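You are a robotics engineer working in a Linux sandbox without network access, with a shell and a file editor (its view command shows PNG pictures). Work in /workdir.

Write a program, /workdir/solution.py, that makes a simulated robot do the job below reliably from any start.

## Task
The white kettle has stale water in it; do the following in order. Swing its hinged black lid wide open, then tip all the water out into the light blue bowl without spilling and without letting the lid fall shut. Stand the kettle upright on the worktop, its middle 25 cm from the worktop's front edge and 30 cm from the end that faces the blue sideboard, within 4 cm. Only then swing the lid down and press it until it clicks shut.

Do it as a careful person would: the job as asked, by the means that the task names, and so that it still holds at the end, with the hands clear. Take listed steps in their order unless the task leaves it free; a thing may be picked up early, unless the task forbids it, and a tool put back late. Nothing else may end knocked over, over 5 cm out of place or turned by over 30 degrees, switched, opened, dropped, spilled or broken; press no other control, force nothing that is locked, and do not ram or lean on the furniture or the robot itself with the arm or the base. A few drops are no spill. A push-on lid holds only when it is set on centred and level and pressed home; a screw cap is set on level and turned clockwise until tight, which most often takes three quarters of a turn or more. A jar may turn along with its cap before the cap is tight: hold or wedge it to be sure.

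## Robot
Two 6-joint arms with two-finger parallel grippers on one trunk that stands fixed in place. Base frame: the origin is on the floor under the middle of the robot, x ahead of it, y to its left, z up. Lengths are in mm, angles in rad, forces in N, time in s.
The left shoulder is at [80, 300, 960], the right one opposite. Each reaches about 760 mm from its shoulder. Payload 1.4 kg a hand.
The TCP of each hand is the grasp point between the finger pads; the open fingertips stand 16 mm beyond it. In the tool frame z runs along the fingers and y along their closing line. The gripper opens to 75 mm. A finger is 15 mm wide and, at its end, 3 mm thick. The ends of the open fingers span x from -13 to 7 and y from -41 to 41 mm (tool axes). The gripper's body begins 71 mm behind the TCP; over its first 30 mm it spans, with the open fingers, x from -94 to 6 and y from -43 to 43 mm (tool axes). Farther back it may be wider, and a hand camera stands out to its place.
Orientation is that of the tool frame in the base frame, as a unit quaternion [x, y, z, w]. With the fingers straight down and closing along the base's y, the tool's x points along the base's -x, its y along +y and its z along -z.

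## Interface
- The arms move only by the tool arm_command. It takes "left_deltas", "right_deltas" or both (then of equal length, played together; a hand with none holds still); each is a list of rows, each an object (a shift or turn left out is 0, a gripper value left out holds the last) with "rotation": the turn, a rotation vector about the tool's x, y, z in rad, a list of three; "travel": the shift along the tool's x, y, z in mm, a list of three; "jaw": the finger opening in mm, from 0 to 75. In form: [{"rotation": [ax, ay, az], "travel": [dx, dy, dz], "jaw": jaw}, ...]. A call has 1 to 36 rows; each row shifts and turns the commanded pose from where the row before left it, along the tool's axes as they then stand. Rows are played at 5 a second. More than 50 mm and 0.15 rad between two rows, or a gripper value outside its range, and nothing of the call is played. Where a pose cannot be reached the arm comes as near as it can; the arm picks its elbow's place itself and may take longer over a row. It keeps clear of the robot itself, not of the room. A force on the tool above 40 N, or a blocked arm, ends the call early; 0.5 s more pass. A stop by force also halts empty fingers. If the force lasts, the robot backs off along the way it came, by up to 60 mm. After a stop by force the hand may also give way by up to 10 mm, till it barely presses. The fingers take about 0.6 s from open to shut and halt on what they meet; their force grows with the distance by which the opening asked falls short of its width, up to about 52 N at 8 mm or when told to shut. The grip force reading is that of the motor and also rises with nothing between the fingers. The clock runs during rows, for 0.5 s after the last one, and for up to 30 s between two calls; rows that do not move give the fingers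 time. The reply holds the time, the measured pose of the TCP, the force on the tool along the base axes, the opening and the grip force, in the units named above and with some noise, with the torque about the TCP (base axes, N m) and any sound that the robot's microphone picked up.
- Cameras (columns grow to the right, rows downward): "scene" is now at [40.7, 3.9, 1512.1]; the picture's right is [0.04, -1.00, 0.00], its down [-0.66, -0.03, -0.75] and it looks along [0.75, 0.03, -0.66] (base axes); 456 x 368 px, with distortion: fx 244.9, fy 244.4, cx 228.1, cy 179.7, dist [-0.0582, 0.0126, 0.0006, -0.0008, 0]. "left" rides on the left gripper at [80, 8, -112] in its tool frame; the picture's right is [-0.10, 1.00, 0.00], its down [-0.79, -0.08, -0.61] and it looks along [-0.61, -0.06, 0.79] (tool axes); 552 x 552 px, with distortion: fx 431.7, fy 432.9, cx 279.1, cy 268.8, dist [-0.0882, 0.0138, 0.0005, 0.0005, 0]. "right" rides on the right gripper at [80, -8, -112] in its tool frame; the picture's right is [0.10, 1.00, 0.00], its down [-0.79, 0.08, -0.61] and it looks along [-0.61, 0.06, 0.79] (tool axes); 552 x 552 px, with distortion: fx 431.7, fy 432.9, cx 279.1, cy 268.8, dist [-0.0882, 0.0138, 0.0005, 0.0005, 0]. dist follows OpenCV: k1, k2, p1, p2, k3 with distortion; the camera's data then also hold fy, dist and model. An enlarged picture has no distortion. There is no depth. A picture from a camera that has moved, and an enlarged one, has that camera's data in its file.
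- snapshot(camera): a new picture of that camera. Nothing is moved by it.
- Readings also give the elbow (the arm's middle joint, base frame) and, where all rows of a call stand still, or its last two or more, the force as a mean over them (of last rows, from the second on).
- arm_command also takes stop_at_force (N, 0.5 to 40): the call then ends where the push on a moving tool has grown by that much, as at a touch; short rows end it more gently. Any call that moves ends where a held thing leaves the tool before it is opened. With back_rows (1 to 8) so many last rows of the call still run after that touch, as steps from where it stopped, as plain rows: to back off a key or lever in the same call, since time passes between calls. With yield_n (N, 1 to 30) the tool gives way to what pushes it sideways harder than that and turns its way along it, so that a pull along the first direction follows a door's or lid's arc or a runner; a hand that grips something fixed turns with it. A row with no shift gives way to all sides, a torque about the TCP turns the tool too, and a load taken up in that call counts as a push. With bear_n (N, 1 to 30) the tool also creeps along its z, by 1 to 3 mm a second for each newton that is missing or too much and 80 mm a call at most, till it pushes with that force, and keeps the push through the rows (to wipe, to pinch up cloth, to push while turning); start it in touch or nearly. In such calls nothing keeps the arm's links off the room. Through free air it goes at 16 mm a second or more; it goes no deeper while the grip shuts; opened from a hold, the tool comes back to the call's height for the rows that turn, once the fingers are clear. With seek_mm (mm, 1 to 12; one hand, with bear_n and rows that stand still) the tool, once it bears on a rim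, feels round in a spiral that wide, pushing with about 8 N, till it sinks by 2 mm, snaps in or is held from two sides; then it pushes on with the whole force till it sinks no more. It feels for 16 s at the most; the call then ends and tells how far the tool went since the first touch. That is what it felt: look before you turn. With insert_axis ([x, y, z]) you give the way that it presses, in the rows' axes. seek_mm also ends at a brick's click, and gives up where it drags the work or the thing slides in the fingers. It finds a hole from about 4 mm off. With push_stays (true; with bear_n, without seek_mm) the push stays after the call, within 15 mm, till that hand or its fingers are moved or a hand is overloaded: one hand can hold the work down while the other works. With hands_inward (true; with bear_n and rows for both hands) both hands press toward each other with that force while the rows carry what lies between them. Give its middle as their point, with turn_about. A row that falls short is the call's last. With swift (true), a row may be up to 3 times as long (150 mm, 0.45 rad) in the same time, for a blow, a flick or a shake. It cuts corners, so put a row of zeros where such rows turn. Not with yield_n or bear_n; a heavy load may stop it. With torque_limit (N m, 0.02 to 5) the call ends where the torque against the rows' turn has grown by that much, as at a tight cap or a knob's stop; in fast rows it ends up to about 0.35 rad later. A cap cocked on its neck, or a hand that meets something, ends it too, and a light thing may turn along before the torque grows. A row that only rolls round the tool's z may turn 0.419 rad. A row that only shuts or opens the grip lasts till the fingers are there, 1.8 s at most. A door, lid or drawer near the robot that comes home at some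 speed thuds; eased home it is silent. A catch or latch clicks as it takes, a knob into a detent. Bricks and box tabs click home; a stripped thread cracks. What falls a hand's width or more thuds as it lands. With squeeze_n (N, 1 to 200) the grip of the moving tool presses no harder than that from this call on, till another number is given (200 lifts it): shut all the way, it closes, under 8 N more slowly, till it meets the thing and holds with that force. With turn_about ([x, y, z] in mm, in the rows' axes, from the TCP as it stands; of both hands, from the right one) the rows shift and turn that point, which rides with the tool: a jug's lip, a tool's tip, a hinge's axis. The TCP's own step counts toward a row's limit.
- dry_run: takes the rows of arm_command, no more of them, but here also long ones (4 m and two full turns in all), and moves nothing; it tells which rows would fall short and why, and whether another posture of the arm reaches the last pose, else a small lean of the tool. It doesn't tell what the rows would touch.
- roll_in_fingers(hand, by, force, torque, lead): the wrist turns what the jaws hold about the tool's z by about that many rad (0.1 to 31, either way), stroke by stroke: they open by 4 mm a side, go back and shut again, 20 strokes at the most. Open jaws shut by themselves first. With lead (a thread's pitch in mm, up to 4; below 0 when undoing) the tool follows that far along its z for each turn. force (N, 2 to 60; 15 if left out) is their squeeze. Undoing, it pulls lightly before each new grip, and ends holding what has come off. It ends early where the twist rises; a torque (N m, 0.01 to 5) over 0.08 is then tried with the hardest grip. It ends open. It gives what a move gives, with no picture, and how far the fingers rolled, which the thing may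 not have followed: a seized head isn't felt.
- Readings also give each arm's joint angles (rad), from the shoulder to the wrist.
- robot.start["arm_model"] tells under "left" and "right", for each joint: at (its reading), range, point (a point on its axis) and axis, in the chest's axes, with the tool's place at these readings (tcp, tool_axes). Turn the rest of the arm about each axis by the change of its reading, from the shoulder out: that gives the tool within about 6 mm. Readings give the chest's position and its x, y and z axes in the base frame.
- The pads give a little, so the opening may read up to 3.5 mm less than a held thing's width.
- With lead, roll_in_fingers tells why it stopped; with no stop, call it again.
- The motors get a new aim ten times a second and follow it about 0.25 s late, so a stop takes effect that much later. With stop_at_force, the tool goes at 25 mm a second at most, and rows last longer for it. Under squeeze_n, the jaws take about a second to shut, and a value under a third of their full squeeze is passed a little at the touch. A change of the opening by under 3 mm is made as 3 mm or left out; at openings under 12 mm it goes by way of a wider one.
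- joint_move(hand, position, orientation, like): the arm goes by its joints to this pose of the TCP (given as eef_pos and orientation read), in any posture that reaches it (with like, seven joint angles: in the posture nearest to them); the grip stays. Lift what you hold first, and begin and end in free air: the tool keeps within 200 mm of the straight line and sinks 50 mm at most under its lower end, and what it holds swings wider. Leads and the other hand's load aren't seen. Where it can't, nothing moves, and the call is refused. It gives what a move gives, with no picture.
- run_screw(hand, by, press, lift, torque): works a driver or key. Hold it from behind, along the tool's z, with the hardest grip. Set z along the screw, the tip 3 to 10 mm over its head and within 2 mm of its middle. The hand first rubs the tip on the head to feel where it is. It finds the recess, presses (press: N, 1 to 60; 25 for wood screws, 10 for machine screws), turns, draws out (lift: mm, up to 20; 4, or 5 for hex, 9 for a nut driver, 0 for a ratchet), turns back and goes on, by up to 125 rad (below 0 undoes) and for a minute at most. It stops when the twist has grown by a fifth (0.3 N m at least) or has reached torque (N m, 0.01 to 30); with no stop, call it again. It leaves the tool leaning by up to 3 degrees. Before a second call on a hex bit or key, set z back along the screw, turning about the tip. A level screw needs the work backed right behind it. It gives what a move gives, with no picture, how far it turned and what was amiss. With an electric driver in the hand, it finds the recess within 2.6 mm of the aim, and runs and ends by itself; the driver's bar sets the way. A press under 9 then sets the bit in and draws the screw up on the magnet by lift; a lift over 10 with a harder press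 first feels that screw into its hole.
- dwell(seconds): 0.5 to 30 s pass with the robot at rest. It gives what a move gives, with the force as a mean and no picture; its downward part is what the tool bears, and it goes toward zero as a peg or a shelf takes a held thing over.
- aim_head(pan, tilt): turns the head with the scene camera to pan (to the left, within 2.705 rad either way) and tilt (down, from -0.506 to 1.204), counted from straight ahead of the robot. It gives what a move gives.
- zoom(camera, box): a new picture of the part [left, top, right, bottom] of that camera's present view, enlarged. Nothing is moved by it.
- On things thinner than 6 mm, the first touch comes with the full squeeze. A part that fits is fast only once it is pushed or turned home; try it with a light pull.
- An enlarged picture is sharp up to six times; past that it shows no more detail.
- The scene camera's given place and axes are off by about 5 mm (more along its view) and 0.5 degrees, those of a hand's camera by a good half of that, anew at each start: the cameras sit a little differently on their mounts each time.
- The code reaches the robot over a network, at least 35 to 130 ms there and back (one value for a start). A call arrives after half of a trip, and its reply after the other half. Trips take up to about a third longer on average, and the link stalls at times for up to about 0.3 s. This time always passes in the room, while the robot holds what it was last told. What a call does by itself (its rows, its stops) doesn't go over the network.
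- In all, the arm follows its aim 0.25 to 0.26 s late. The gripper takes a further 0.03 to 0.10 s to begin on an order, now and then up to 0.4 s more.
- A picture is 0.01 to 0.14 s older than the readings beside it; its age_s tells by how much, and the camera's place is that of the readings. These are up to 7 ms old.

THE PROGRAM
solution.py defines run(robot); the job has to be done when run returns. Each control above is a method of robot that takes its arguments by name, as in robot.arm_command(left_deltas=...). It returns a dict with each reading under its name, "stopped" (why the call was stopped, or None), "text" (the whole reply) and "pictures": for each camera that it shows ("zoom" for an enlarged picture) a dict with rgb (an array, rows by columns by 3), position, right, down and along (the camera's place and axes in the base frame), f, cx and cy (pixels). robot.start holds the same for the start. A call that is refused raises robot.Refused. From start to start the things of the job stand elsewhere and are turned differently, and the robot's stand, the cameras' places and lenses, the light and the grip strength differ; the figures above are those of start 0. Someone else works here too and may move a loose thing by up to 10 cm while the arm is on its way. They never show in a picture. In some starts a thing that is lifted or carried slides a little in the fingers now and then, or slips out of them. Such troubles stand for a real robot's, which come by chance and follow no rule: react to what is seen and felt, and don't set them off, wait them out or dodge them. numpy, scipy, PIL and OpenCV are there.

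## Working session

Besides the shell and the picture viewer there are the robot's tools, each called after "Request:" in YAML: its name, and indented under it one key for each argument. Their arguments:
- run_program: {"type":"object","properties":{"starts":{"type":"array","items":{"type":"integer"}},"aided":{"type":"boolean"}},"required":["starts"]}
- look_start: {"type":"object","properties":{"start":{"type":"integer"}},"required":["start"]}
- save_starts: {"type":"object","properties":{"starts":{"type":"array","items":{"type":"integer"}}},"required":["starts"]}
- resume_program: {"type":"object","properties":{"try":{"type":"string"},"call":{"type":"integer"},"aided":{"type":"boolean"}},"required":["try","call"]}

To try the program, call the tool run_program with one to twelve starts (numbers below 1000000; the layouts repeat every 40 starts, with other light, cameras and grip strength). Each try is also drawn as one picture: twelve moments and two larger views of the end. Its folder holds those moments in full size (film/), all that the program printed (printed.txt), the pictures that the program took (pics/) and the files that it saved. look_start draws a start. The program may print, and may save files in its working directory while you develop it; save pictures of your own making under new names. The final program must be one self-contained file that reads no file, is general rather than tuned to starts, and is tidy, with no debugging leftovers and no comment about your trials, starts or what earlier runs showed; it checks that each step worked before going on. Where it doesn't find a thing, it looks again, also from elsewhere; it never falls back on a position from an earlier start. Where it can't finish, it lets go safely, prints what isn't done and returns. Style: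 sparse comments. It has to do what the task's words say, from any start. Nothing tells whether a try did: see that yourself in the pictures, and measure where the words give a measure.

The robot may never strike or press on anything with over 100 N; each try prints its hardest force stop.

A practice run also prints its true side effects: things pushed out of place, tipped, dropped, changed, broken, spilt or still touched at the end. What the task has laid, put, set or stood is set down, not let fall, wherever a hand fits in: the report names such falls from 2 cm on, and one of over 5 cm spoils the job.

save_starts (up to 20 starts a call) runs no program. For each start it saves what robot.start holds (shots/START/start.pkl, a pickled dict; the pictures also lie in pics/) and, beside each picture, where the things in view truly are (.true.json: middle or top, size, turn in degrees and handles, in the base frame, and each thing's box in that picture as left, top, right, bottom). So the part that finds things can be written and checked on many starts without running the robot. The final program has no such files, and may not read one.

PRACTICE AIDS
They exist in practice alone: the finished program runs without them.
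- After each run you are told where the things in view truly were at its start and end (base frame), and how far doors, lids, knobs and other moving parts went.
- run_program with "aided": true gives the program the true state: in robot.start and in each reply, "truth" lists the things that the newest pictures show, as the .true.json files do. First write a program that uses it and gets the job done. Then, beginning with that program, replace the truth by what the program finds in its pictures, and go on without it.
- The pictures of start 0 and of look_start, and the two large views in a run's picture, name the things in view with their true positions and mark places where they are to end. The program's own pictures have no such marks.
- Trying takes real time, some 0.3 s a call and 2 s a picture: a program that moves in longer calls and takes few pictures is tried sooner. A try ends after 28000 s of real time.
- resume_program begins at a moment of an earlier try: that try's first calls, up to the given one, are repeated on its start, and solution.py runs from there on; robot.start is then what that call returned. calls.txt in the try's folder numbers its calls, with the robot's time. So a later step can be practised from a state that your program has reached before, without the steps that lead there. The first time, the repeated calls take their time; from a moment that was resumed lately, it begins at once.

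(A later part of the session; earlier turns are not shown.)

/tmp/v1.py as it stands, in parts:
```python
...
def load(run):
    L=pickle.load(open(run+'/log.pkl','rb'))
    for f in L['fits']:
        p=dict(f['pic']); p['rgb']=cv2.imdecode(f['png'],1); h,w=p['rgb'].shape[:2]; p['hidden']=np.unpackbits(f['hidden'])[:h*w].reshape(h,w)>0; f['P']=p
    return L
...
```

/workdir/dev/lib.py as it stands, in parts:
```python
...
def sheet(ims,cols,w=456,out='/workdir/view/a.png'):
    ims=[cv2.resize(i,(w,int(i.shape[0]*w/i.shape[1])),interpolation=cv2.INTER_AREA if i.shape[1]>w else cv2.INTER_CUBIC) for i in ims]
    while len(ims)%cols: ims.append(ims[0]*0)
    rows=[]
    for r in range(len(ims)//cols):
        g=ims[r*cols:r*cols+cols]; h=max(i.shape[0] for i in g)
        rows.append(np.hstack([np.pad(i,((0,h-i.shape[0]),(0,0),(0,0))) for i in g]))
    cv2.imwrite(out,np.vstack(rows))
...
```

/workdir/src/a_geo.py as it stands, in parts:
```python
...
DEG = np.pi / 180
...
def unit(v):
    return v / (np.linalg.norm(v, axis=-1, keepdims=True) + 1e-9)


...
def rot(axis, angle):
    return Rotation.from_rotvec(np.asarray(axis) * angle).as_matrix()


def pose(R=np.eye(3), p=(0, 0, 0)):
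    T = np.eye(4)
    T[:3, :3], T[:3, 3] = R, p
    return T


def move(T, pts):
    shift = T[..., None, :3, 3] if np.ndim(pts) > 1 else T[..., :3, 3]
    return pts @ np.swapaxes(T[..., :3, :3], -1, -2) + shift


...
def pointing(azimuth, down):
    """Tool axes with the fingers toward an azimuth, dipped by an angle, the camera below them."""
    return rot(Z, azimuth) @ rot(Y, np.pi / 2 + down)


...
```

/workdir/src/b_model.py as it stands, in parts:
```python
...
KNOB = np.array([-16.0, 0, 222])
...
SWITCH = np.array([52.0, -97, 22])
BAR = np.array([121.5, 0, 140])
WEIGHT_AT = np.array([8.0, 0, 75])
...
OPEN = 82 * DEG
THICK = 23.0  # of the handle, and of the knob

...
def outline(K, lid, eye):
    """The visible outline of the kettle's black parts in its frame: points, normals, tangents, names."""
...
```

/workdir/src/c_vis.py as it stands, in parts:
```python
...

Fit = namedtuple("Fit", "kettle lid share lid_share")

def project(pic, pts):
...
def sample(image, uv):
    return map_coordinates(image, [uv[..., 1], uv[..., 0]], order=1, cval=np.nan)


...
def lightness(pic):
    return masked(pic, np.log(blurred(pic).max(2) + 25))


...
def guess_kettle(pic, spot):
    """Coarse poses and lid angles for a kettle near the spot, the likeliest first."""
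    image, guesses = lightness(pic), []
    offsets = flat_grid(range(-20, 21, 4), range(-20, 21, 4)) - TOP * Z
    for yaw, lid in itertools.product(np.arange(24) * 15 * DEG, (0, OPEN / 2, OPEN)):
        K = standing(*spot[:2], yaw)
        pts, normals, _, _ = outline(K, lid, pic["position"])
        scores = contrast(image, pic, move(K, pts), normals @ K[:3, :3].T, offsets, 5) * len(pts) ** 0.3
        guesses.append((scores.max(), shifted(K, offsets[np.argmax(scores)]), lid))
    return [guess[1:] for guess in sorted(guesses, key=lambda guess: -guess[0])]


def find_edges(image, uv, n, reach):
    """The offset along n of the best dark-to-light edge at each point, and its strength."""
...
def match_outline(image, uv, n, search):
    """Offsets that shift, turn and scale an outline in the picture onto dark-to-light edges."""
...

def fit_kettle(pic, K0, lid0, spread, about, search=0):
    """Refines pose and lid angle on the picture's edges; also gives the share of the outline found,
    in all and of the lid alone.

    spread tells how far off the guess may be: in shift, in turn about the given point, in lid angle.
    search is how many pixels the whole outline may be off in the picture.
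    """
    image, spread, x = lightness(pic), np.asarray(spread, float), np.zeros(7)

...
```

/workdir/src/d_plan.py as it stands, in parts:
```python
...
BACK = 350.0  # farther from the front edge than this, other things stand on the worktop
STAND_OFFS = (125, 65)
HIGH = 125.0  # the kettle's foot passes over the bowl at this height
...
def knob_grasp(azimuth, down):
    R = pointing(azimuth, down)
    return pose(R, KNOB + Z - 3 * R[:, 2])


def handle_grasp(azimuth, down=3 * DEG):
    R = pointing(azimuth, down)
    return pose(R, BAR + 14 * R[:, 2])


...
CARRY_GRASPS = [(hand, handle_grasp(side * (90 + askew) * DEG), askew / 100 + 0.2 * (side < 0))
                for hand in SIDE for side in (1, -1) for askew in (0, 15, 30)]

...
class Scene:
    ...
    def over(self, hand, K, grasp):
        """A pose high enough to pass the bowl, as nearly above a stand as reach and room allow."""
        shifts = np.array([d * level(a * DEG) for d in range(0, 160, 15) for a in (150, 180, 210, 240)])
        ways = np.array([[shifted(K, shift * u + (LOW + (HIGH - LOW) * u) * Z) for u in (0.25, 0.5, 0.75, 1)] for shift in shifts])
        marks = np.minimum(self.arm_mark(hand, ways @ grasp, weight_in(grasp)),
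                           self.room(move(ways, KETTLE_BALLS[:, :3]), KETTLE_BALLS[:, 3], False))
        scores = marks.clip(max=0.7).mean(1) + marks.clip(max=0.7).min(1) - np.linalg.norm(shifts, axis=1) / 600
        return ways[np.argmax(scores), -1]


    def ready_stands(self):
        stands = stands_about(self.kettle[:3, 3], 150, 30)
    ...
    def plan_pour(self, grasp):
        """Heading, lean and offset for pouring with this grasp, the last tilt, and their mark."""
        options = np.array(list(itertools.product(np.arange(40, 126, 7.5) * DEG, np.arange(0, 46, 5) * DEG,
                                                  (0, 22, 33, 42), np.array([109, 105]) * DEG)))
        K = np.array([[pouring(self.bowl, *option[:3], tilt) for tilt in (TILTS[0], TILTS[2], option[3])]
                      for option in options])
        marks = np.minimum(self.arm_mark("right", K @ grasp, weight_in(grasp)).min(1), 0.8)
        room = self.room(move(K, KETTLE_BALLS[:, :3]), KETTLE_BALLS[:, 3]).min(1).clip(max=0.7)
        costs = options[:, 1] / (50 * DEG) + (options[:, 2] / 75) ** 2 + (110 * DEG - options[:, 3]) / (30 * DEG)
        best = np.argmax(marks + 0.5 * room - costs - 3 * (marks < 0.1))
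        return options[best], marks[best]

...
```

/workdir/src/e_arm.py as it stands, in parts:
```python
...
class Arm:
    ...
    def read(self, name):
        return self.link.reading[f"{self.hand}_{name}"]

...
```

```bash
cd /workdir && cat runs/022_start13/printed.txt | cut -c1-190 | head -120; cat /tmp/h4.py
```

```text
  find_worktop [426. 344.] score 0.69 0.5
  find_bowl [ 725. -297.] score 0.49 [721.0, -295.0, 951.0]
LOOK K(650,67,0 y-121 t0) lid 82 shares [0.85, 0.72, 0.71] goal [679.  46.] off 37 ready 1.69 | true (649,67,0 y-121 t0) lid 81.9
   #43 t96 r 25r p[ 477  -38 1047] e[ 1 -4  1][0 0 0] ld0.00 lag4 F[-1 -3  0] w75.0
  hand fit share 0.76 moved [-5  5  8][-2 -2 -1] lid 82
   #45 t98 r 4r p[ 530  -35 1046] e[-3 -1  1][0 0 0] ld0.00 lag3 F[-4 -3 -1] w75.0
  hand fit share 0.64 moved [ 1 -2  0][0 0 0] lid 82
   #47 t99 r 4r p[ 571  -38 1043] e[-2  0  2][0 0 0] ld0.00 lag3 F[-7 -3  0] w48.0
   #48 t102 r 8r p[ 623  -35 1034] e[-3  5 -1][0 0 1] ld0.00 lag7 F[-11  -5  -1] w48.0
   #49 t103 r 1r p[ 624  -38 1033] e[-2  1 -3][-2  1  1] ld0.00 lag5 F[-4 -3  0] w21.5
grip 59.9
   #51 t104 r 0r p[ 624  -38 1034] e[-2  1 -3][-2  1  1] ld0.11 lag17 F[-3 -1  0] w21.5 | z7 t5 ln120 lid82.0 b35 p4
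   #52 t104 r 0r p[ 624  -38 1036] e[-2  2 -3][-2  1  1] ld0.22 lag33 F[-8 -4 -4] w21.5 | z6 t5 ln111 lid81.9 b35 p4
   #53 t105 r 0r p[ 625  -38 1037] e[-1  2 -4][-3  1  1] ld0.33 lag49 F[-11  -7  -6] w21.5 | z6 t5 ln106 lid81.9 b35 p4
   #54 t106 r 0r p[ 625  -38 1038] e[-1  1 -4][-2  1  1] ld0.44 lag66 F[-7 -4 -8] w21.5 | z6 t5 ln105 lid81.9 b35 p4
   #55 t107 r 0r p[ 625  -38 1040] e[-1  1 -4][-2  1  1] ld0.56 lag82 F[-4 -2 -8] w21.5 | z6 t5 ln105 lid81.9 b35 p4
   #56 t108 r 0r p[ 626  -39 1041] e[ 0  1 -4][-3  2  1] ld0.67 lag99 F[-7 -4 -9] w21.5 | z7 t5 ln99 lid81.9 b35 p4
   #57 t109 r 0r p[ 626  -39 1042] e[ 0  1 -5][-3  2  1] ld0.78 lag115 F[ -7  -5 -11] w21.5 | z7 t5 ln99 lid81.9 b35 p4
   #58 t110 r 0r p[ 626  -38 1045] e[ 0  1 -4][-2  2  1] ld0.89 lag131 F[ -7  -6 -11] w21.5 | z8 t6 ln92 lid81.9 b35 p2
   #59 t110 r 0r p[ 628  -39 1048] e[ 2  1 -2][-2  2  1] ld1.00 lag145 F[ -4  -3 -13] w21.2 | z9 t8 ln86 lid81.9 b35 p1
   #60 t111 r 0r p[ 627  -38 1050] e[ 1  1 -4][-1  2  1] ld1.04 lag148 F[ -3  -3 -13] w21.2 | z10 t9 ln83 lid81.8 b35 p-0
   #61 t112 r 0r p[ 627  -38 1051] e[ 1  1 -7][-2  2  0] ld1.07 lag152 F[ -4  -2 -13] w21.2 | z11 t9 ln83 lid81.8 b35 p-0
   #62 t113 r 0r p[ 628  -39 1052] e[  2   1 -10][-2  2  0] ld1.10 lag157 F[ -2  -1 -14] w21.2 | z11 t9 ln83 lid81.8 b35 p-0
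   #63 t114 r 0r p[ 628  -38 1054] e[  2   1 -12][-1  2  0] ld1.12 lag161 F[ -3  -2 -15] w21.2 | z14 t9 ln82 lid81.8 b35 p-1
  watch K(656,68,16 y-128 t9) lip-bowl [  4. 411. 210.] shares [0.74, 0.72, 0.65] moved [ 33 -24   2][ 6  5 -7] | true (655,67,14 y-128 t9) err [-4  0  4][ 0 -1  0] lid 81.8
   #65 t117 r 0r p[ 627  -38 1067] e[  2   1 -13][-1  1  0] ld1.14 lag170 F[ -1   0 -14] w21.2 | z26 t9 ln82 lid81.8 b36 p-2
   #66 t118 r 0r p[ 626  -38 1087] e[ 3  0 -8][0 1 0] ld1.16 lag169 F[  1   1 -15] w21.2 | z43 t9 ln77 lid81.8 b35 p-3
   #67 t119 r 0r p[ 625  -37 1104] e[ 2  0 -5][ 0  0 -1] ld1.16 lag169 F[  1   0 -14] w21.2 | z59 t8 ln75 lid81.8 b36 p-4
   #68 t120 r 0r p[ 624  -37 1121] e[ 3 -1 -3][ 0  0 -1] ld1.16 lag168 F[ -5  -4 -16] w21.2 | z75 t8 ln70 lid81.8 b35 p-5
   #69 t120 r 0r p[ 621  -36 1137] e[ 1 -1 -1][0 0 0] ld1.16 lag168 F[  4   1 -13] w21.2 | z88 t7 ln60 lid81.8 b36 p-5
   #70 t121 r 0r p[ 619  -34 1153] e[1 0 0][0 0 0] ld1.16 lag168 F[  4   2 -14] w21.2 | z103 t6 ln56 lid81.8 b36 p-5
   #71 t122 r 0r p[ 618  -33 1169] e[1 0 1][0 0 0] ld1.16 lag167 F[ -6  -3 -16] w21.2 | z117 t7 ln51 lid81.8 b35 p-7
  watch K(635,67,118 y-120 t5) lip-bowl [-31. 435. 309.] shares [0.78] moved [  1   4 -14][-1  6  1] | true (633,66,117 y-122 t7) err [-4  1  3][ 0 -1  1] lid 81.8
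TRUE tilt 7 lean 51 tau 0.212 lid 81.8 beta 35.3 pitch -6.5
  watch K(629,66,119 y-121 t8) lip-bowl [-27. 435. 306.] shares [0.81] moved [ 3  0 -3][0 3 0] | true (628,64,119 y-122 t8) err [-1  1  0][1 0 1] lid 81.7
TRUE tilt 8 lean 49 tau 0.232 lid 81.7 beta 35.3 pitch -8.0
   #75 t139 r 0r p[ 618  -45 1182] e[-1  3 10][ 1 -1  0] ld1.16 lag155 F[  6   4 -10] w21.2 | z128 t8 ln47 lid81.7 b35 p-9
   #76 t140 r 0r p[ 619  -62 1182] e[0 1 6][0 0 0] ld1.15 lag156 F[  4   2 -11] w21.2 | z127 t9 ln40 lid81.7 b35 p-9
   #77 t140 r 0r p[ 620  -78 1186] e[0 0 5][0 0 0] ld1.15 lag156 F[10  6 -6] w21.2 | z129 t9 ln37 lid81.7 b35 p-9
   #78 t141 r 0r p[ 621  -94 1190] e[0 0 6][0 0 0] ld1.15 lag153 F[ 9  5 -8] w21.2 | z132 t10 ln34 lid81.7 b35 p-9
   #79 t142 r 0r p[ 622 -110 1192] e[ 0 -1  3][0 0 0] ld1.15 lag154 F[  7   3 -10] w21.2 | z132 t11 ln29 lid81.7 b35 p-9
   #80 t143 r 0r p[ 622 -123 1194] e[-1  1  1][0 0 0] ld1.15 lag154 F[ -2  -1 -14] w21.2 | z135 t11 ln28 lid81.7 b35 p-9
   #81 t144 r 0r p[ 624 -139 1202] e[ 0 -1  5][ 0 -1  0] ld1.15 lag148 F[  7   2 -10] w21.2 | z141 t11 ln24 lid81.7 b35 p-9
   #82 t145 r 0r p[ 625 -154 1201] e[ 1 -1  0][0 0 0] ld1.14 lag150 F[ 7  3 -7] w21.2 | z140 t12 ln25 lid81.7 b35 p-10
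   #83 t146 r 0r p[ 625 -169 1208] e[ 0 -1  3][ 0 -1  0] ld1.15 lag144 F[11  3 -6] w21.0 | z146 t12 ln20 lid81.7 b35 p-10
   #84 t146 r 0r p[ 625 -184 1206] e[ 0 -1 -4][0 0 0] ld1.14 lag146 F[  5   2 -12] w21.0 | z143 t13 ln21 lid81.6 b35 p-10
   #85 t147 r 0r p[ 626 -199 1203] e[  0  -1 -11][0 1 0] ld1.14 lag150 F[  1   1 -15] w21.0 | z140 t14 ln21 lid81.6 b35 p-9
   #86 t148 r 0r p[ 626 -215 1213] e[ 0 -2 -4][0 0 0] ld1.15 lag143 F[ -3   1 -16] w21.0 | z149 t15 ln18 lid81.6 b35 p-10
   #87 t149 r 0r p[ 626 -228 1220] e[-1 -1 -1][0 0 0] ld1.15 lag137 F[ -2   1 -15] w21.0 | z155 t15 ln16 lid81.6 b35 p-10
   #88 t150 r 0r p[ 623 -242 1229] e[-4  0  4][0 0 0] ld1.14 lag126 F[ -4   1 -15] w21.0 | z165 t15 ln14 lid81.6 b35 p-10
   #89 t151 r 0r p[ 620 -257 1238] e[-7  0  9][ 0 -1  0] ld1.14 lag115 F[ -2   1 -11] w21.0 | z173 t15 ln9 lid81.6 b35 p-9
   #90 t152 r 0r p[ 620 -271 1244] e[-7  0 12][ 0 -1  0] ld1.13 lag105 F[-12   0 -19] w21.0 | z180 t16 ln6 lid81.6 b35 p-9
   #91 t152 r 0r p[ 623 -285 1243] e[-4  1  7][ 0 -1  0] ld1.12 lag102 F[ -9   1 -17] w21.0 | z178 t17 ln8 lid81.6 b35 p-9
   #92 t153 r 0r p[ 624 -300 1246] e[-3  0  6][ 0 -1  0] ld1.11 lag96 F[ -9   2 -18] w21.0 | z181 t17 ln5 lid81.6 b35 p-9
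   #93 t154 r 0r p[ 625 -315 1247] e[-2 -1  4][ 0 -1  0] ld1.10 lag92 F[-14   4 -22] w21.0 | z182 t18 ln6 lid81.5 b35 p-9
  watch K(597,-257,178 y-94 t18) lip-bowl [-108.  174.  341.] shares [0.84] moved [-2 -2 10][3 3 0] | true (593,-260,182 y-96 t19) err [ 2  0 -2][1 1 1] lid 81.5
   #95 t155 r 0r p[ 627 -315 1243] e[ 5 -2  0][0 0 0] ld1.09 lag97 F[ 6 -1 -6] w21.0 | z175 t20 ln5 lid81.5 b35 p-9
   #96 t156 r 0r p[ 624 -313 1234] e[ 6 -2 -8][0 1 0] ld1.09 lag108 F[10 -2 -6] w21.0 | z164 t22 ln5 lid81.5 b35 p-9
   #97 t157 r 0r p[ 616 -311 1236] e[ 3 -1 -5][0 1 0] ld1.10 lag109 F[11 -2 -4] w21.0 | z163 t24 ln2 lid81.5 b35 p-10
   #98 t158 r 0r p[ 610 -310 1234] e[ 2 -1 -6][0 1 0] ld1.12 lag114 F[ 9 -1 -5] w21.0 | z159 t26 ln-0 lid81.5 b35 p-10
   #99 t159 r 0r p[ 606 -307 1236] e[ 2  0 -3][0 1 0] ld1.13 lag116 F[ 9 -2 -5] w21.0 | z158 t27 ln-4 lid81.4 b35 p-9
   #100 t160 r 0r p[ 601 -305 1236] e[ 1 -1 -1][0 0 0] ld1.14 lag117 F[ 8 -2 -6] w21.0 | z156 t29 ln-6 lid81.4 b35 p-10
   #101 t161 r 0r p[ 597 -303 1234] e[1 0 0][0 0 0] ld1.14 lag120 F[ 7 -2 -8] w21.0 | z153 t31 ln-8 lid81.4 b35 p-10
   #102 t161 r 0r p[ 592 -301 1232] e[0 0 0][0 0 0] ld1.15 lag122 F[11 -2 -4] w21.0 | z150 t33 ln-10 lid81.3 b35 p-10
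   #103 t162 r 0r p[ 588 -298 1229] e[ 0  0 -1][0 0 0] ld1.15 lag125 F[ 8 -1 -5] w21.0 | z146 t35 ln-11 lid81.3 b35 p-10
   #104 t163 r 0r p[ 584 -296 1226] e[ 0  0 -1][0 0 0] ld1.16 lag127 F[ 7  0 -5] w21.0 | z142 t37 ln-13 lid81.3 b34 p-10
   #105 t164 r 0r p[ 580 -294 1225] e[0 0 0][0 0 0] ld1.16 lag129 F[ 8 -1 -6] w21.0 | z140 t39 ln-15 lid81.2 b35 p-10
   #106 t165 r 0r p[ 576 -291 1220] e[ 0  1 -2][0 0 0] ld1.17 lag132 F[  3  -1 -11] w21.0 | z135 t41 ln-16 lid81.2 b34 p-10
   #107 t166 r 0r p[ 572 -289 1220] e[-1  1  1][0 0 0] ld1.17 lag131 F[ 7 -1 -6] w21.0 | z134 t43 ln-18 lid81.2 b34 p-10
   #108 t167 r 0r p[ 569 -287 1214] e[ 0  0 -1][0 0 0] ld1.17 lag134 F[ 7 -1 -4] w21.0 | z128 t45 ln-18 lid81.2 b34 p-10
   #109 t168 r 0r p[ 566 -284 1212] e[-1  1  1][0 0 0] ld1.18 lag132 F[10  0 -3] w21.0 | z126 t47 ln-19 lid81.2 b34 p-10
TRUE tilt 47 lean -19 tau 0.774 lid 81.2 beta 33.8 pitch -10.1
  watch K(566,-300,123 y-122 t46) lip-bowl [-110.  186.  204.] shares [0.74] moved [ -3   9 -12][-1  1 -1] | true (563,-303,125 y-123 t46) err [ 0  3 -1][0 0 1] lid 81.1
TRUE tilt 46 lean -19 tau 0.773 lid 81.1 beta 33.9 pitch -10.6
   #111 t179 r 0r p[ 563 -281 1212] e[ 0  0 -2][1 0 0] ld1.19 lag133 F[ 7  0 -6] w21.0 | z126 t47 ln-20 lid81.1 b34 p-11
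   #112 t179 r 0r p[ 560 -276 1214] e[-1  1 -2][0 0 0] ld1.19 lag134 F[11  1 -4] w21.0 | z128 t49 ln-21 lid81.1 b34 p-11
   #113 t180 r 0r p[ 558 -272 1216] e[ 0  0 -2][0 0 0] ld1.20 lag134 F[10  0 -4] w21.0 | z132 t51 ln-22 lid81.1 b34 p-10
   #114 t181 r 0r p[ 555 -269 1218] e[ 0  0 -1][0 0 0] ld1.20 lag134 F[  1  -1 -10] w21.0 | z136 t53 ln-23 lid81.0 b34 p-11
   #115 t182 r 0r p[ 553 -264 1220] e[ 0  1 -1][0 0 0] ld1.20 lag134 F[ 6  0 -4] w21.0 | z138 t56 ln-25 lid81.0 b34 p-10
   #116 t183 r 0r p[ 551 -261 1221] e[ 0  0 -1][0 0 0] ld1.21 lag134 F[ 8  0 -8] w21.0 | z141 t58 ln-26 lid81.0 b34 p-10
   #117 t184 r 0r p[ 548 -256 1222] e[ 0  1 -1][0 0 0] ld1.22 lag134 F[ 7  0 -7] w21.0 | z144 t60 ln-27 lid81.0 b33 p-10
   #118 t184 r 0r p[ 546 -252 1222] e[ 0  1 -2][0 0 0] ld1.22 lag134 F[ 2  1 -9] w21.0 | z147 t62 ln-28 lid81.0 b34 p-10
   #119 t185 r 0r p[ 543 -249 1224] e[0 1 0][0 0 0] ld1.22 lag132 F[ 6  1 -7] w21.0 | z151 t64 ln-30 lid81.0 b34 p-10
   #120 t186 r 0r p[ 541 -245 1223] e[ 0  0 -1][0 0 0] ld1.23 lag132 F[ 7  1 -7] w21.0 | z153 t66 ln-30 lid81.0 b34 p-10
TRUE tilt 66 lean -30 tau 0.837 lid 81.0 beta 33.8 pitch -9.9
  watch K(560,-315,150 y-148 t65) lip-bowl [-110.  185.  167.] shares [0.69] moved [-2  8 -4][-1  0  1] | true (558,-317,152 y-148 t66) err [ 1  2 -2][0 0 0] lid 81.0
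TRUE tilt 66 lean -30 tau 0.840 lid 81.0 beta 33.3 pitch -9.8
   #122 t197 r 0r p[ 535 -245 1223] e[0 0 0][0 0 0] ld1.23 lag130 F[ 7  1 -5] w21.0 | z153 t65 ln-33 lid81.0 b34 p-10
   #123 t198 r 0r p[ 528 -245 1220] e[0 1 0][0 0 0] ld1.23 lag129 F[10  2 -6] w21.0 | z150 t65 ln-34 lid81.0 b34 p-10
   #124 t199 r 0r p[ 522 -246 1219] e[0 0 0][0 0 0] ld1.23 lag127 F[ 9  3 -5] w21.0 | z149 t65 ln-37 lid81.0 b34 p-10
   #125 t200 r 0r p[ 516 -246 1217] e[0 0 1][0 0 0] ld1.24 lag125 F[ 9  3 -6] w21.0 | z149 t65 ln-38 lid81.0 b34 p-10
   #126 t201 r 0r p[ 509 -244 1213] e[-1  1 -1][0 0 0] ld1.24 lag124 F[ 6  2 -7] w21.0 | z147 t65 ln-40 lid81.0 b34 p-10
TRUE tilt 65 lean -40 tau 0.744 lid 81.0 beta 33.7 pitch -9.7
  watch K(545,-316,143 y-158 t65) lip-bowl [-110.  179.  168.] shares [0.72] moved [-2  1 -3][0 1 0] | true (543,-319,145 y-159 t65) err [ 0  3 -2][0 0 1] lid 81.1
TRUE tilt 65 lean -40 tau 0.752 lid 81.1 beta 33.0 pitch -10.1
   #128 t212 r 0r p[ 503 -242 1212] e[-1  1  0][0 0 0] ld1.24 lag119 F[ 7  1 -7] w21.0 | z146 t65 ln-42 lid81.1 b33 p-10
   #129 t213 r 0r p[ 496 -241 1212] e[-2  0  4][0 0 0] ld1.25 lag113 F[ 4  0 -8] w21.0 | z148 t65 ln-45 lid81.1 b33 p-10
   #130 t214 r 0r p[ 488 -240 1210] e[-4 -1  6][ 0 -1  0] ld1.25 lag106 F[ 1 -1 -5] w21.0 | z149 t65 ln-47 lid81.1 b33 p-10
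   #131 t215 r 0r p[ 483 -239 1207] e[-4 -1  6][ 0 -1  0] ld1.24 lag100 F[ 2 -1 -6] w21.0 | z149 t65 ln-50 lid81.2 b33 p-10
   #132 t215 r 0r p[ 478 -236 1201] e[-3 -1  3][0 0 1] ld1.24 lag98 F[ 2 -1 -6] w21.0 | z144 t65 ln-51 lid81.2 b33 p-10
TRUE tilt 65 lean -51 tau 0.620 lid 81.2 beta 33.5 pitch -9.8
  watch K(535,-314,141 y-166 t65) lip-bowl [-108.  176.  176.] shares [0.71] moved [ 2 -3  0][-1  0 -1] | true (533,-315,143 y-167 t65) err [ 2  2 -3][0 0 0] lid 81.3
TRUE tilt 65 lean -51 tau 0.627 lid 81.3 beta 33.2 pitch -10.6
   #134 t227 r 0r p[ 474 -234 1195] e[-2 -1  2][0 0 1] ld1.25 lag94 F[ 2 -1 -7] w21.0 | z139 t65 ln-53 lid81.3 b33 p-11
   #135 t228 r 0r p[ 469 -229 1185] e[ 0  1 -2][0 0 0] ld1.24 lag91 F[ 2 -1 -7] w21.0 | z132 t65 ln-55 lid81.3 b33 p-10
   #136 t228 r 0r p[ 472 -220 1159] e[  9   7 -22][-3  6  1] ld1.24 lag88 F[ 0 -2 -6] w21.0 | z107 t69 ln-51 lid81.3 b33 p-10
   #137 t229 r 0r p[ 477 -210 1132] e[ 19  14 -43][-7 12  2] ld1.35 lag86 F[  1  -1 -10] w21.0 | z82 t73 ln-48 lid81.2 b33 p-10
TRUE tilt 73 lean -48 tau 0.676 lid 81.2 beta 32.9 pitch -10.5
  watch K(523,-306,80 y-173 t73) lip-bowl [-115.  184.   84.] shares [0.76] moved [-1  1 -2][0 1 0] | true (519,-307,81 y-172 t73) err [ 4  0 -2][ 0 -1  0] lid 81.2
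TRUE tilt 73 lean -47 tau 0.689 lid 81.2 beta 31.9 pitch -10.6
exec(open('/workdir/dev/lib.py').read())
S=pickle.load(open('/tmp/set.pkl','rb')); prev=None; kn=lambda F: move(F.kettle@swing(F.lid),KNOB)
for f in S:
    t=f['tries'][0]
    if t['search'] not in (51,12): continue
    tl=f['truth']['kettle lid']['now']
    if abs(t['lid0']/DEG-tl)>20: continue
    first=t['search']==51
    if not first and (prev is None or prev[0]!=(f['run'],f['i']-1)): continue
    K0=t['K0'] if first else prev[1]; lid=round(tl)*DEG; t0=time.time()
    sp=[20]*3+[0.07]*3+[0.003] if first else [10]*3+[0.04]*3+[0.003]
    ray=unit(move(K0,KNOB)-f['P']['position'])
    Fs=[fit_kettle(f['P'],shifted(K0,ray*d),lid,sp,move(K0,KNOB),51 if first else 18) for d in ((0,-14,14) if first else (0,-6,6))]
    F=max(Fs,key=lambda F:F.share); prev=((f['run'],f['i']),F.kettle)
    print(f['run'],f['i'],t['search'],np.round([x.share for x in Fs],2),'ray',np.round([(kn(x)-kn(F))@ray for x in Fs],1),'knob',move(F.kettle,KNOB).round(),'tilt',round(tilt_of(F.kettle)/DEG,1),'yaw',round((yaw_of(F.kettle)-yaw_of(f['true']))/DEG,1),f'{time.time()-t0:.1f}s')
```

```bash
cd /workdir && ls runs/013_start21 runs/013_start21/pics | head -80; cat dev/show.py; python3 - <<'E'
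import json
t=json.load(open('/workdir/shots/0/pics/000_scene.true.json'))
print(json.dumps(t)[:2500])
E
```

```text
runs/013_start21:
calls.txt
film
film.png
log.pkl
moves.pkl
pics
printed.txt
solution.py

runs/013_start21/pics:
051_right.json
051_right.png
052_scene.json
052_scene.png
054_zoom.json
054_zoom.png
057_zoom.json
057_zoom.png
060_zoom.json
060_zoom.png
062_zoom.json
062_zoom.png
065_zoom.json
065_zoom.png
067_zoom.json
067_zoom.png
070_zoom.json
070_zoom.png
072_zoom.json
072_zoom.png
075_zoom.json
075_zoom.png
077_zoom.json
077_zoom.png
080_zoom.json
080_zoom.png
import sys,pickle,cv2,numpy as np
exec(open('/workdir/dev/kin.py').read())
def sheet(ims,cols,w=456,out='/workdir/view/a.png'):
    ims=[cv2.resize(i,(w,int(i.shape[0]*w/i.shape[1])),interpolation=cv2.INTER_AREA if i.shape[1]>w else cv2.INTER_CUBIC) for i in ims]
    while len(ims)%cols: ims.append(ims[0]*0)
    rows=[]
    for r in range(len(ims)//cols):
        g=ims[r*cols:r*cols+cols]; h=max(i.shape[0] for i in g)
        rows.append(np.hstack([np.pad(i,((0,h-i.shape[0]),(0,0),(0,0))) for i in g]))
    cv2.imwrite(out,np.vstack(rows))
if __name__=='__main__':
    log=pickle.load(open(sys.argv[1]+'/log.pkl','rb'))
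    cols=int(sys.argv[2]); w=int(sys.argv[3])
    idx=[int(a) for a in sys.argv[4:]] or range(len(log))
    ims=[]
    for i in idx:
        e=log[i]; im=e['pic']['rgb'][:,:,::-1].copy(); im=(255*(im/255.)**0.8).astype(np.uint8)
        cv2.putText(im,f"{i} {e['tag']}",(5,20),0,0.6,(0,0,255),2); ims.append(im)
    sheet(ims,cols,w)
{"time_s": 0.0, "things": [{"name": "kettle lid", "centre": [585.0, 285.0, 1109.0], "handles": [[569.0, 282.0, 1132.0]], "moves": "turns", "axis": [-0.12, 0.99, 0.0], "pivot": [643.0, 291.0, 1109.0], "now": -0.0, "shut_open": [0.0, 82.0], "box": [111, 142, 155, 167]}, {"name": "kettle", "centre": [613.0, 288.0, 1008.0], "size": [219.0, 156.0, 196.0], "yaw": 7.0, "tilt": 0, "foot_top_z": [910.0, 1106.0], "handles": [[706.0, 299.0, 1023.0]], "box": [111, 137, 173, 223]}, {"name": "bowl", "centre": [549.0, -199.0, 951.0], "size": [180.0, 175.0, 82.0], "yaw": 17.0, "tilt": 0, "foot_top_z": [910.0, 992.0], "box": [272, 179, 335, 231]}, {"name": "left sink counter worktop", "top": [738.0, 73.0, 910.0], "size": [747.0, 596.0], "yaw": -90.0}, {"name": "kettle switch", "centre": [648.0, 195.0, 932.0], "handles": [[651.0, 191.0, 936.0]], "moves": "turns", "axis": [0.8, 0.6, 0.0], "pivot": [625.0, 226.0, 932.0], "now": -0.0, "shut_open": [0.0, 14.0], "box": [170, 183, 184, 192]}, {"name": "sink counter cupboard door", "centre": [477.0, 128.0, 515.0], "handles": [[430.0, -126.0, 756.0]], "moves": "turns", "axis": [0.0, 0.0, -1.0], "pivot": [468.0, 428.0, 514.0], "now": 0.0, "shut_open": [0.0, 94.0], "box": [120, 250, 287, 325]}]}
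```

```bash
cd /workdir && python3 - <<'E'
exec(open('/workdir/dev/lib.py').read())
ims=[cv2.imread(f'runs/013_start21/pics/{n:03d}_zoom.png') for n in (65,67,70,72,75,77)]
sheet(ims,3,500)
E
```

```text
(no output)
```

View /workdir/view/a.png

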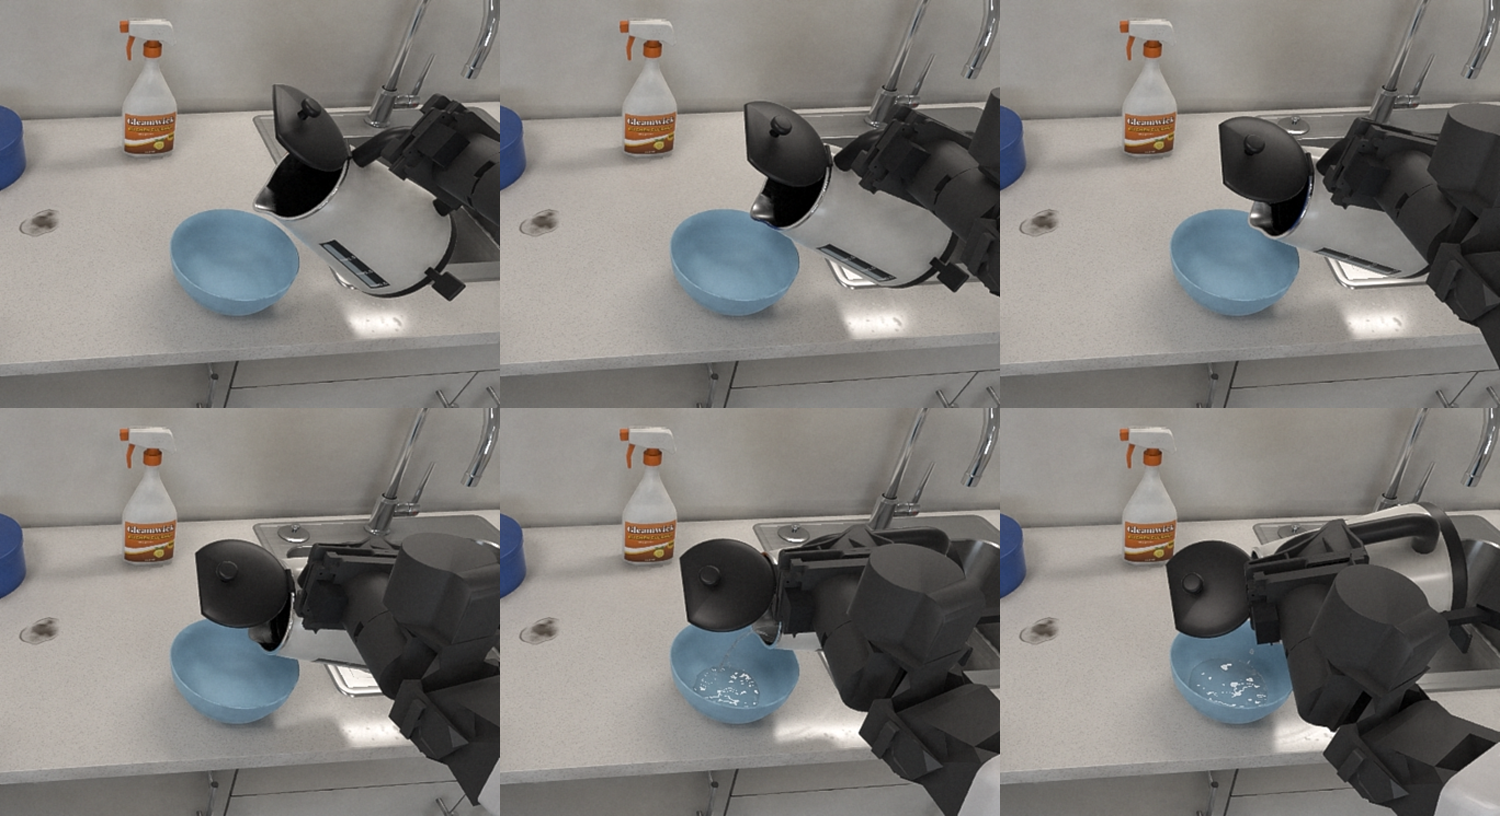

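```bash
cd /workdir && cp -r src /tmp/src_bak1 && python3 - <<'E'
import re
def sub(path, a, b, n=1):
    s=open(path).read(); assert s.count(a)>=1, (path,a); open(path,'w').write(s.replace(a,b) if n==0 else s.replace(a,b,n))
sub('src/b_model.py','BAR = np.array([121.5, 0, 140])','BAR = np.array([123.8, 0, 120])')
sub('src/b_model.py','THICK = 23.0','THICK = 22.5')
# vision: lid angle is fixed in a fit
p='src/c_vis.py'
sub(p,'Fit = namedtuple("Fit", "kettle lid share lid_share")','Fit = namedtuple("Fit", "share lid_share kettle")')
sub(p,'(0, OPEN / 2, OPEN)):','(0, OPEN)):')
s=open(p).read(); i=s.index('def fit_kettle(')
s=s[:i]+'''def fit_kettle(pic, K0, lid, spread, about, search=0):
    """Refines a pose on the picture's edges; tells what share of the outline, and of the lid's, was found.

    spread tells how far off the guess may be, in shift and in turn about the given point.
    search is how many pixels the whole outline may be off in the picture.
    """
    image, x = lightness(pic), np.zeros(6)

    def placed(y):
        R = rot(y[3:] * spread[3:], 1)
        return pose(R, about - R @ about + y[:3] * spread[:3]) @ K0

    for reach in (12, 8, 5, 3, 3):
        K = placed(x)
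        pts, normals, tangents, names = outline(K, lid, pic["position"])
        uv = project(pic, move(K, pts))
        n = unit((project(pic, move(K, pts + tangents)) - uv)[:, ::-1] * [1, -1])
        n *= np.sign(((project(pic, move(K, pts + normals)) - uv) * n).sum(1, keepdims=True))
        offsets = match_outline(image, uv, n, search) if search and reach == 12 else 0 * uv
        d, strength = find_edges(image, uv + offsets, n, reach)
        target, weight = uv + offsets + n * d[:, None], np.clip((strength - 0.12) / 0.3, 0, 1)

        def misses(y):
            return ((project(pic, move(placed(y), pts)) - target) * n).sum(1)

        for i in range(6):
            r = misses(x)
            J = np.column_stack([(misses(x + e * 1e-3) - r) / 1e-3 for e in np.eye(6)])
            w = weight / (1 + (r / (reach / 4 + (abs(offsets).max() + reach) / 4 ** i)) ** 2) ** 2 / 9
            x = x - np.linalg.solve(J.T @ (J * w[:, None]) + np.eye(6), J.T @ (w * r) + x)
    found, seen = (abs(misses(x)) < 2) & (weight > 0.3), np.isfinite(sample(image, uv))
    hinged = np.isin(names, ("lid", "knob"))
    return Fit(found.sum() / (seen.sum() + 10), found[hinged].sum() / (seen[hinged].sum() + 10), placed(x))


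def best_fit(fits):
    return max(fits, key=lambda fit: fit.share)


'''
open(p,'w').write(s)
p='src/d_plan.py'
sub(p,'STAND_OFFS = (125, 65)','STAND_OFFS = (145, 85)')
sub(p,'return pose(R, KNOB + Z - 3 * R[:, 2])','return pose(R, KNOB - 2 * Z + 5 * R[:, 2])')
sub(p,'''def handle_grasp(azimuth, down=3 * DEG):
    R = pointing(azimuth, down)
    return pose(R, BAR + 14 * R[:, 2])''','''def handle_grasp(azimuth):
    """From the side, with the bar deep between the fingers, where they are wide."""
    R = rot(Y, -4 * DEG) @ pointing(azimuth, 8 * DEG)
    return pose(R, BAR + 42 * R[:, 2])''')
sub(p,'for askew in (0, 15, 30)]','for askew in (8, 19, 30)]')
sub(p,'np.arange(0, 46, 5) * DEG,','np.array([30, 33, 36]) * DEG,')
sub(p,'costs = options[:, 1] / (50 * DEG) +','costs = (36 * DEG - options[:, 1]) / (30 * DEG) +')
sub(p,'''        return ways[np.argmax(scores), -1]


''','''        return ways[np.argmax(scores), -1]

''')
E
python3 /tmp/t2.py
```

```text
0 K(585,284,7) B[549.0, -199.0] g[680. 150.] | l44->(532,257,-89) c1.2 ready 1.0 lid#0 | w0.8 w0.8 pour 123 36 0 109 m0.80 | w0.8 w0.8 down (640,150,-110) off 47 m0.9 l (685,163,-110) off 0 w0.9 lid 1.0 t1.7
1 K(589,268,-88) B[545.0, -112.0] g[680. 150.] | l49->(559,238,-100) c1.8 ready 0.9 lid#0 | w0.7 w0.7 pour 123 36 0 105 m0.80 | w0.8 w0.8 down (640,150,-110) off 47 m0.9 l (685,163,-110) off 0 w0.9 lid 1.0 t1.6
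2 K(623,92,-160) B[709.0, -234.0] g[730. 150.] | l49->(623,92,-130) c2.1 ready 1.0 lid#0 | w0.7 w0.7 pour 108 36 22 105 m0.80 | w0.8 w0.8 down (670,110,-110) off 84 m0.9 l (725,162,-120) off 12 w1.0 lid 0.8 t1.6
3 K(642,130,47) B[781.0, -139.0] g[730. 150.] | l26->(642,130,-40) c1.4 l49->(642,130,-120) c1.9 ready 1.0 lid#0 | w0.8 w0.5 pour 100 36 22 105 m0.24 | w0.5 w0.8 down (670,110,-110) off 84 m0.9 l (725,162,-120) off 12 w1.0 lid 0.8 t2.6
4 K(597,71,17) B[545.0, -221.0] g[680. 150.] | l36->(597,71,-83) c1.3 l49->(597,71,-120) c2.3 ready 1.0 lid#0 | w1.5 w1.1 pour 123 36 0 109 m0.80 | w0.8 w0.8 down (640,150,-110) off 47 m0.9 l (685,163,-110) off 0 w0.9 lid 1.0 t2.4
5 K(626,122,-180) B[661.0, -86.0] g[680. 150.] | l49->(626,122,-130) c1.8 ready 0.9 lid#0 | w0.7 w0.7 pour 123 36 22 105 m0.80 | w0.8 w0.8 down (620,150,-120) off 68 m1.1 l (685,163,-110) off 0 w0.9 lid 1.0 t1.6
7 K(584,231,-73) B[639.0, -210.0] g[680. 150.] | l49->(554,231,-100) c1.7 ready 1.0 lid#0 | w1.0 w0.8 pour 123 36 0 109 m0.76 | w0.8 w0.8 down (640,150,-110) off 47 m0.9 l (685,163,-110) off 0 w0.9 lid 1.0 t1.5
8 K(649,181,80) B[654.0, -160.0] g[730. 150.] | l22->(636,168,-7) c1.5 l44->(609,168,-99) c1.5 ready 1.0 lid#0 | w0.7 w0.7 pour 123 36 0 109 m0.74 | w0.7 w0.8 down (670,110,-110) off 84 m0.9 l (725,162,-120) off 12 w1.0 lid 0.8 t2.5
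9 K(623,-10,156) B[673.0, -303.0] g[680.  50.] | r23->(623,-10,-170) c1.8 l49->(623,-10,-130) c1.9 ready 1.0 lid#0 | w1.8 w0.9 pour 108 36 0 109 m0.77 | w0.7 w0.7 down (685,63,-110) off 0 m1.2 lid 0.9 t2.1
10 K(716,110,-174) B[585.0, -252.0] g[730. 150.] | CARRY l(656,50,-130) w1.1 ready 1.0 lid#0 | w0.7 w0.7 pour 115 36 0 109 m0.80 | w0.8 w0.8 down (670,110,-110) off 84 m0.9 l (725,162,-120) off 12 w1.0 lid 0.8 t2.1
11 K(511,66,-54) B[547.0, -226.0] g[680. 150.] | l49->(541,66,-120) c0.8 ready 1.0 lid#0 | w2.3 w1.1 pour 115 36 0 109 m0.80 | w0.8 w0.8 down (640,150,-110) off 47 m0.9 l (685,163,-110) off 0 w0.9 lid 1.0 t1.5
12 K(586,135,-145) B[564.0, -171.0] g[680. 150.] | l49->(586,135,-120) c2.3 ready 1.0 lid#0 | w0.9 w0.9 pour 123 36 0 109 m0.80 | w0.8 w0.8 down (640,150,-110) off 47 m0.9 l (685,163,-110) off 0 w0.9 lid 1.0 t1.5
13 K(632,70,162) B[721.0, -295.0] g[680.  50.] | l49->(632,70,-130) c1.7 ready 1.0 lid#0 | w0.7 w0.7 pour 100 36 22 105 m0.78 | w0.7 w0.7 down (685,63,-110) off 0 m1.2 lid 0.9 t1.2
14 K(534,247,-3) B[660.0, -111.0] g[680. 150.] | l44->(534,247,-90) c1.3 ready 1.0 lid#0 | w1.0 w1.0 pour 115 36 0 105 m0.68 | w0.8 w0.8 down (640,150,-110) off 47 m0.9 l (685,163,-110) off 0 w0.9 lid 1.0 t1.5
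15 K(636,236,-169) B[629.0, -177.0] g[680. 150.] | l49->(576,206,-110) c1.6 ready 1.0 lid#0 | w0.9 w0.9 pour 123 36 0 109 m0.80 | w0.8 w0.8 down (640,150,-110) off 47 m0.9 l (685,163,-110) off 0 w0.9 lid 1.0 t1.6
16 K(566,163,130) B[643.0, -137.0] g[680. 150.] | l14->(566,163,160) c1.9 l16->(566,163,72) c1.9 l26->(566,163,160) c1.9 l16->(566,163,72) c1.9 l26->(566,163,160) c1.9 ready -7.9 lid#7 | w-8.2 w-8.3 pour 123 36 22 109 m0.78 | w0.8 w0.8 down (640,150,-110) off 47 m0.9 l (685,163,-110) off 0 w0.9 lid 1.0 t5.1
17 K(555,146,47) B[544.0, -205.0] g[680. 150.] | l23->(555,146,-30) c1.7 l49->(555,146,-120) c1.7 ready 1.0 lid#0 | w0.9 w0.9 pour 123 36 0 109 m0.80 | w0.8 w0.8 down (640,150,-110) off 47 m0.9 l (685,163,-110) off 0 w0.9 lid 1.0 t2.6
18 K(585,62,86) B[731.0, -218.0] g[680.  50.] | l21->(585,62,150) c1.8 l49->(585,62,-120) c2.3 ready 1.0 lid#0 | w1.8 w0.7 pour 108 36 33 105 m0.80 | w0.7 w0.7 down (685,63,-110) off 0 m1.2 lid 0.9 t2.1
19 K(635,137,-174) B[561.0, -128.0] g[680. 100.] | l49->(635,137,-120) c1.6 ready 1.0 lid#0 | w0.8 w0.8 pour 123 36 0 105 m0.80 | w1.1 w0.3 down (685,113,-110) off 0 m0.5 lid 1.0 t1.2
20 K(662,121,62) B[740.0, -222.0] g[730. 150.] | l24->(662,121,-20) c1.1 l49->(662,121,-110) c1.2 ready 0.9 lid#0 | w0.8 w0.8 pour 100 36 0 105 m0.49 | w0.8 w0.8 down (670,110,-110) off 84 m0.9 l (725,162,-120) off 12 w1.0 lid 0.8 t2.4
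21 K(564,102,-110) B[534.0, -206.0] g[680. 100.] | ready 1.0 lid#0 | w1.7 w1.1 pour 123 36 0 109 m0.80 | w0.8 w0.8 down (673,101,-110) off 17 m1.0 lid 1.0 t0.3
22 K(615,178,-8) B[662.0, -234.0] g[680.  50.] | l49->(615,178,-100) c1.0 ready 1.0 lid#0 | w0.8 w0.8 pour 115 36 0 109 m0.80 | w0.7 w0.7 down (685,63,-110) off 0 m1.2 lid 0.9 t1.4
23 K(541,183,-75) B[666.0, -234.0] g[680.  50.] | ready 1.0 lid#0 | w0.8 w0.8 pour 115 36 0 109 m0.80 | w0.7 w0.7 down (685,63,-110) off 0 m1.2 lid 0.9 t0.5
24 K(501,12,43) B[551.0, -278.0] g[680. 100.] | l24->(515,12,-35) c0.6 l49->(545,12,-120) c0.9 ready 1.0 lid#0 | w2.4 w1.1 pour 115 36 0 109 m0.80 | w0.8 w0.8 down (673,101,-110) off 17 m1.0 lid 1.0 t3.2
25 K(700,166,-178) B[722.0, -153.0] g[730. 150.] | CARRY l(640,106,-130) w1.4 ready 1.0 lid#0 | w0.8 w0.7 pour 108 36 0 105 m0.56 | w0.7 w0.8 down (670,110,-110) off 84 m0.9 l (725,162,-120) off 12 w1.0 lid 0.8 t3.2
26 K(561,152,126) B[594.0, -155.0] g[680. 150.] | l15->(561,152,159) c1.8 r18->(561,152,-172) c1.8 l49->(561,152,-120) c1.8 ready 1.0 lid#0 | w0.7 w0.7 pour 123 36 0 109 m0.80 | w0.8 w0.8 down (640,150,-110) off 47 m0.9 l (685,163,-110) off 0 w0.9 lid 1.0 t4.5
27 K(571,-31,75) B[762.0, -255.0] g[730. 100.] | r28->(571,-31,162) c1.0 l49->(571,-31,-130) c1.0 ready 1.0 lid#0 | w2.4 w0.8 pour 100 36 33 105 m0.63 | w0.8 w0.8 down (670,100,-120) off 68 m1.0 l (725,118,-120) off 13 w0.7 lid 0.5 t2.4
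28 K(648,199,-73) B[687.0, -232.0] g[730. 150.] | l49->(618,169,-110) c2.0 ready 1.0 lid#0 | w0.9 w0.9 pour 108 36 0 105 m0.80 | w0.8 w0.8 down (670,110,-110) off 84 m0.9 l (725,162,-120) off 12 w1.0 lid 0.8 t1.5
29 K(527,135,-13) B[636.0, -117.0] g[680. 150.] | l47->(527,135,-106) c1.1 ready 1.0 lid#0 | w1.9 w1.1 pour 123 36 0 105 m0.80 | w0.8 w0.8 down (640,150,-110) off 47 m0.9 l (685,163,-110) off 0 w0.9 lid 1.0 t2.0
30 K(608,152,-134) B[566.0, -222.0] g[680. 150.] | l49->(608,152,-120) c2.2 ready 1.0 lid#0 | w1.0 w1.0 pour 123 36 0 109 m0.80 | w0.8 w0.8 down (640,150,-110) off 47 m0.9 l (685,163,-110) off 0 w0.9 lid 1.0 t2.2
31 K(639,95,-72) B[582.0, -182.0] g[730. 150.] | l49->(639,95,-130) c2.1 ready 1.0 lid#0 | w1.0 w1.0 pour 123 36 0 109 m0.80 | w0.8 w0.8 down (670,110,-110) off 84 m0.9 l (725,162,-120) off 12 w1.0 lid 0.8 t1.5
32 K(608,102,-163) B[623.0, -221.0] g[730. 100.] | l49->(608,102,-120) c1.8 ready 1.0 lid#0 | w0.8 w0.8 pour 123 36 0 109 m0.80 | w0.8 w0.8 down (670,100,-120) off 68 m1.0 l (725,118,-120) off 13 w0.7 lid 0.5 t1.5
33 K(649,95,9) B[652.0, -195.0] g[730. 150.] | l34->(649,95,-87) c1.3 ready 0.4 lid#4 | w0.8 w0.8 pour 123 36 22 109 m0.80 | w0.8 w0.8 down (670,110,-110) off 84 m0.9 l (725,162,-120) off 12 w1.0 lid 0.8 t1.6
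34 K(637,181,174) B[589.0, -136.0] g[680. 150.] | l49->(607,181,-110) c1.6 ready 1.0 lid#0 | w0.8 w0.8 pour 123 36 0 109 m0.69 | w0.8 w0.8 down (640,150,-110) off 47 m0.9 l (685,163,-110) off 0 w0.9 lid 1.0 t1.5
35 K(622,41,36) B[766.0, -221.0] g[730. 100.] | l26->(622,41,-50) c1.8 l49->(622,41,-130) c2.0 ready 1.0 lid#0 | w1.2 w0.6 pour 100 36 22 105 m0.51 | w0.6 w0.8 down (670,100,-120) off 68 m1.0 l (725,118,-120) off 13 w0.7 lid 0.5 t2.4
36 K(654,112,136) B[774.0, -199.0] g[730. 150.] | l16->(654,112,56) c1.4 l25->(654,112,-32) c1.2 l49->(654,112,-120) c1.5 ready 1.0 lid#0 | w0.9 w0.5 pour 100 36 22 105 m0.43 | w0.5 w0.8 down (670,110,-110) off 84 m0.9 l (725,162,-120) off 12 w1.0 lid 0.8 t3.3
37 K(560,126,123) B[537.0, -143.0] g[680. 150.] | r27->(560,126,-174) c1.8 l49->(560,126,-120) c1.8 ready 1.0 lid#0 | w1.2 w1.1 pour 123 36 0 109 m0.69 | w0.8 w0.8 down (640,150,-110) off 47 m0.9 l (685,163,-110) off 0 w0.9 lid 1.0 t2.4
38 K(639,109,111) B[749.0, -238.0] g[730. 100.] | l18->(639,109,26) c1.6 l28->(639,109,-62) c1.5 l49->(639,109,-130) c2.4 ready 1.0 lid#0 | w0.7 w0.7 pour 100 36 22 105 m0.56 | w0.8 w0.8 down (670,100,-120) off 68 m1.0 l (725,118,-120) off 13 w0.7 lid 0.5 t3.3
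39 K(641,197,129) B[627.0, -245.0] g[680.  50.] | l18->(630,186,44) c0.9 l29->(613,186,-46) c0.9 l49->(583,186,-120) c1.7 ready 1.0 lid#0 | w0.8 w0.8 pour 115 36 0 109 m0.80 | w0.7 w0.7 down (685,63,-110) off 0 m1.2 lid 0.9 t3.0
```

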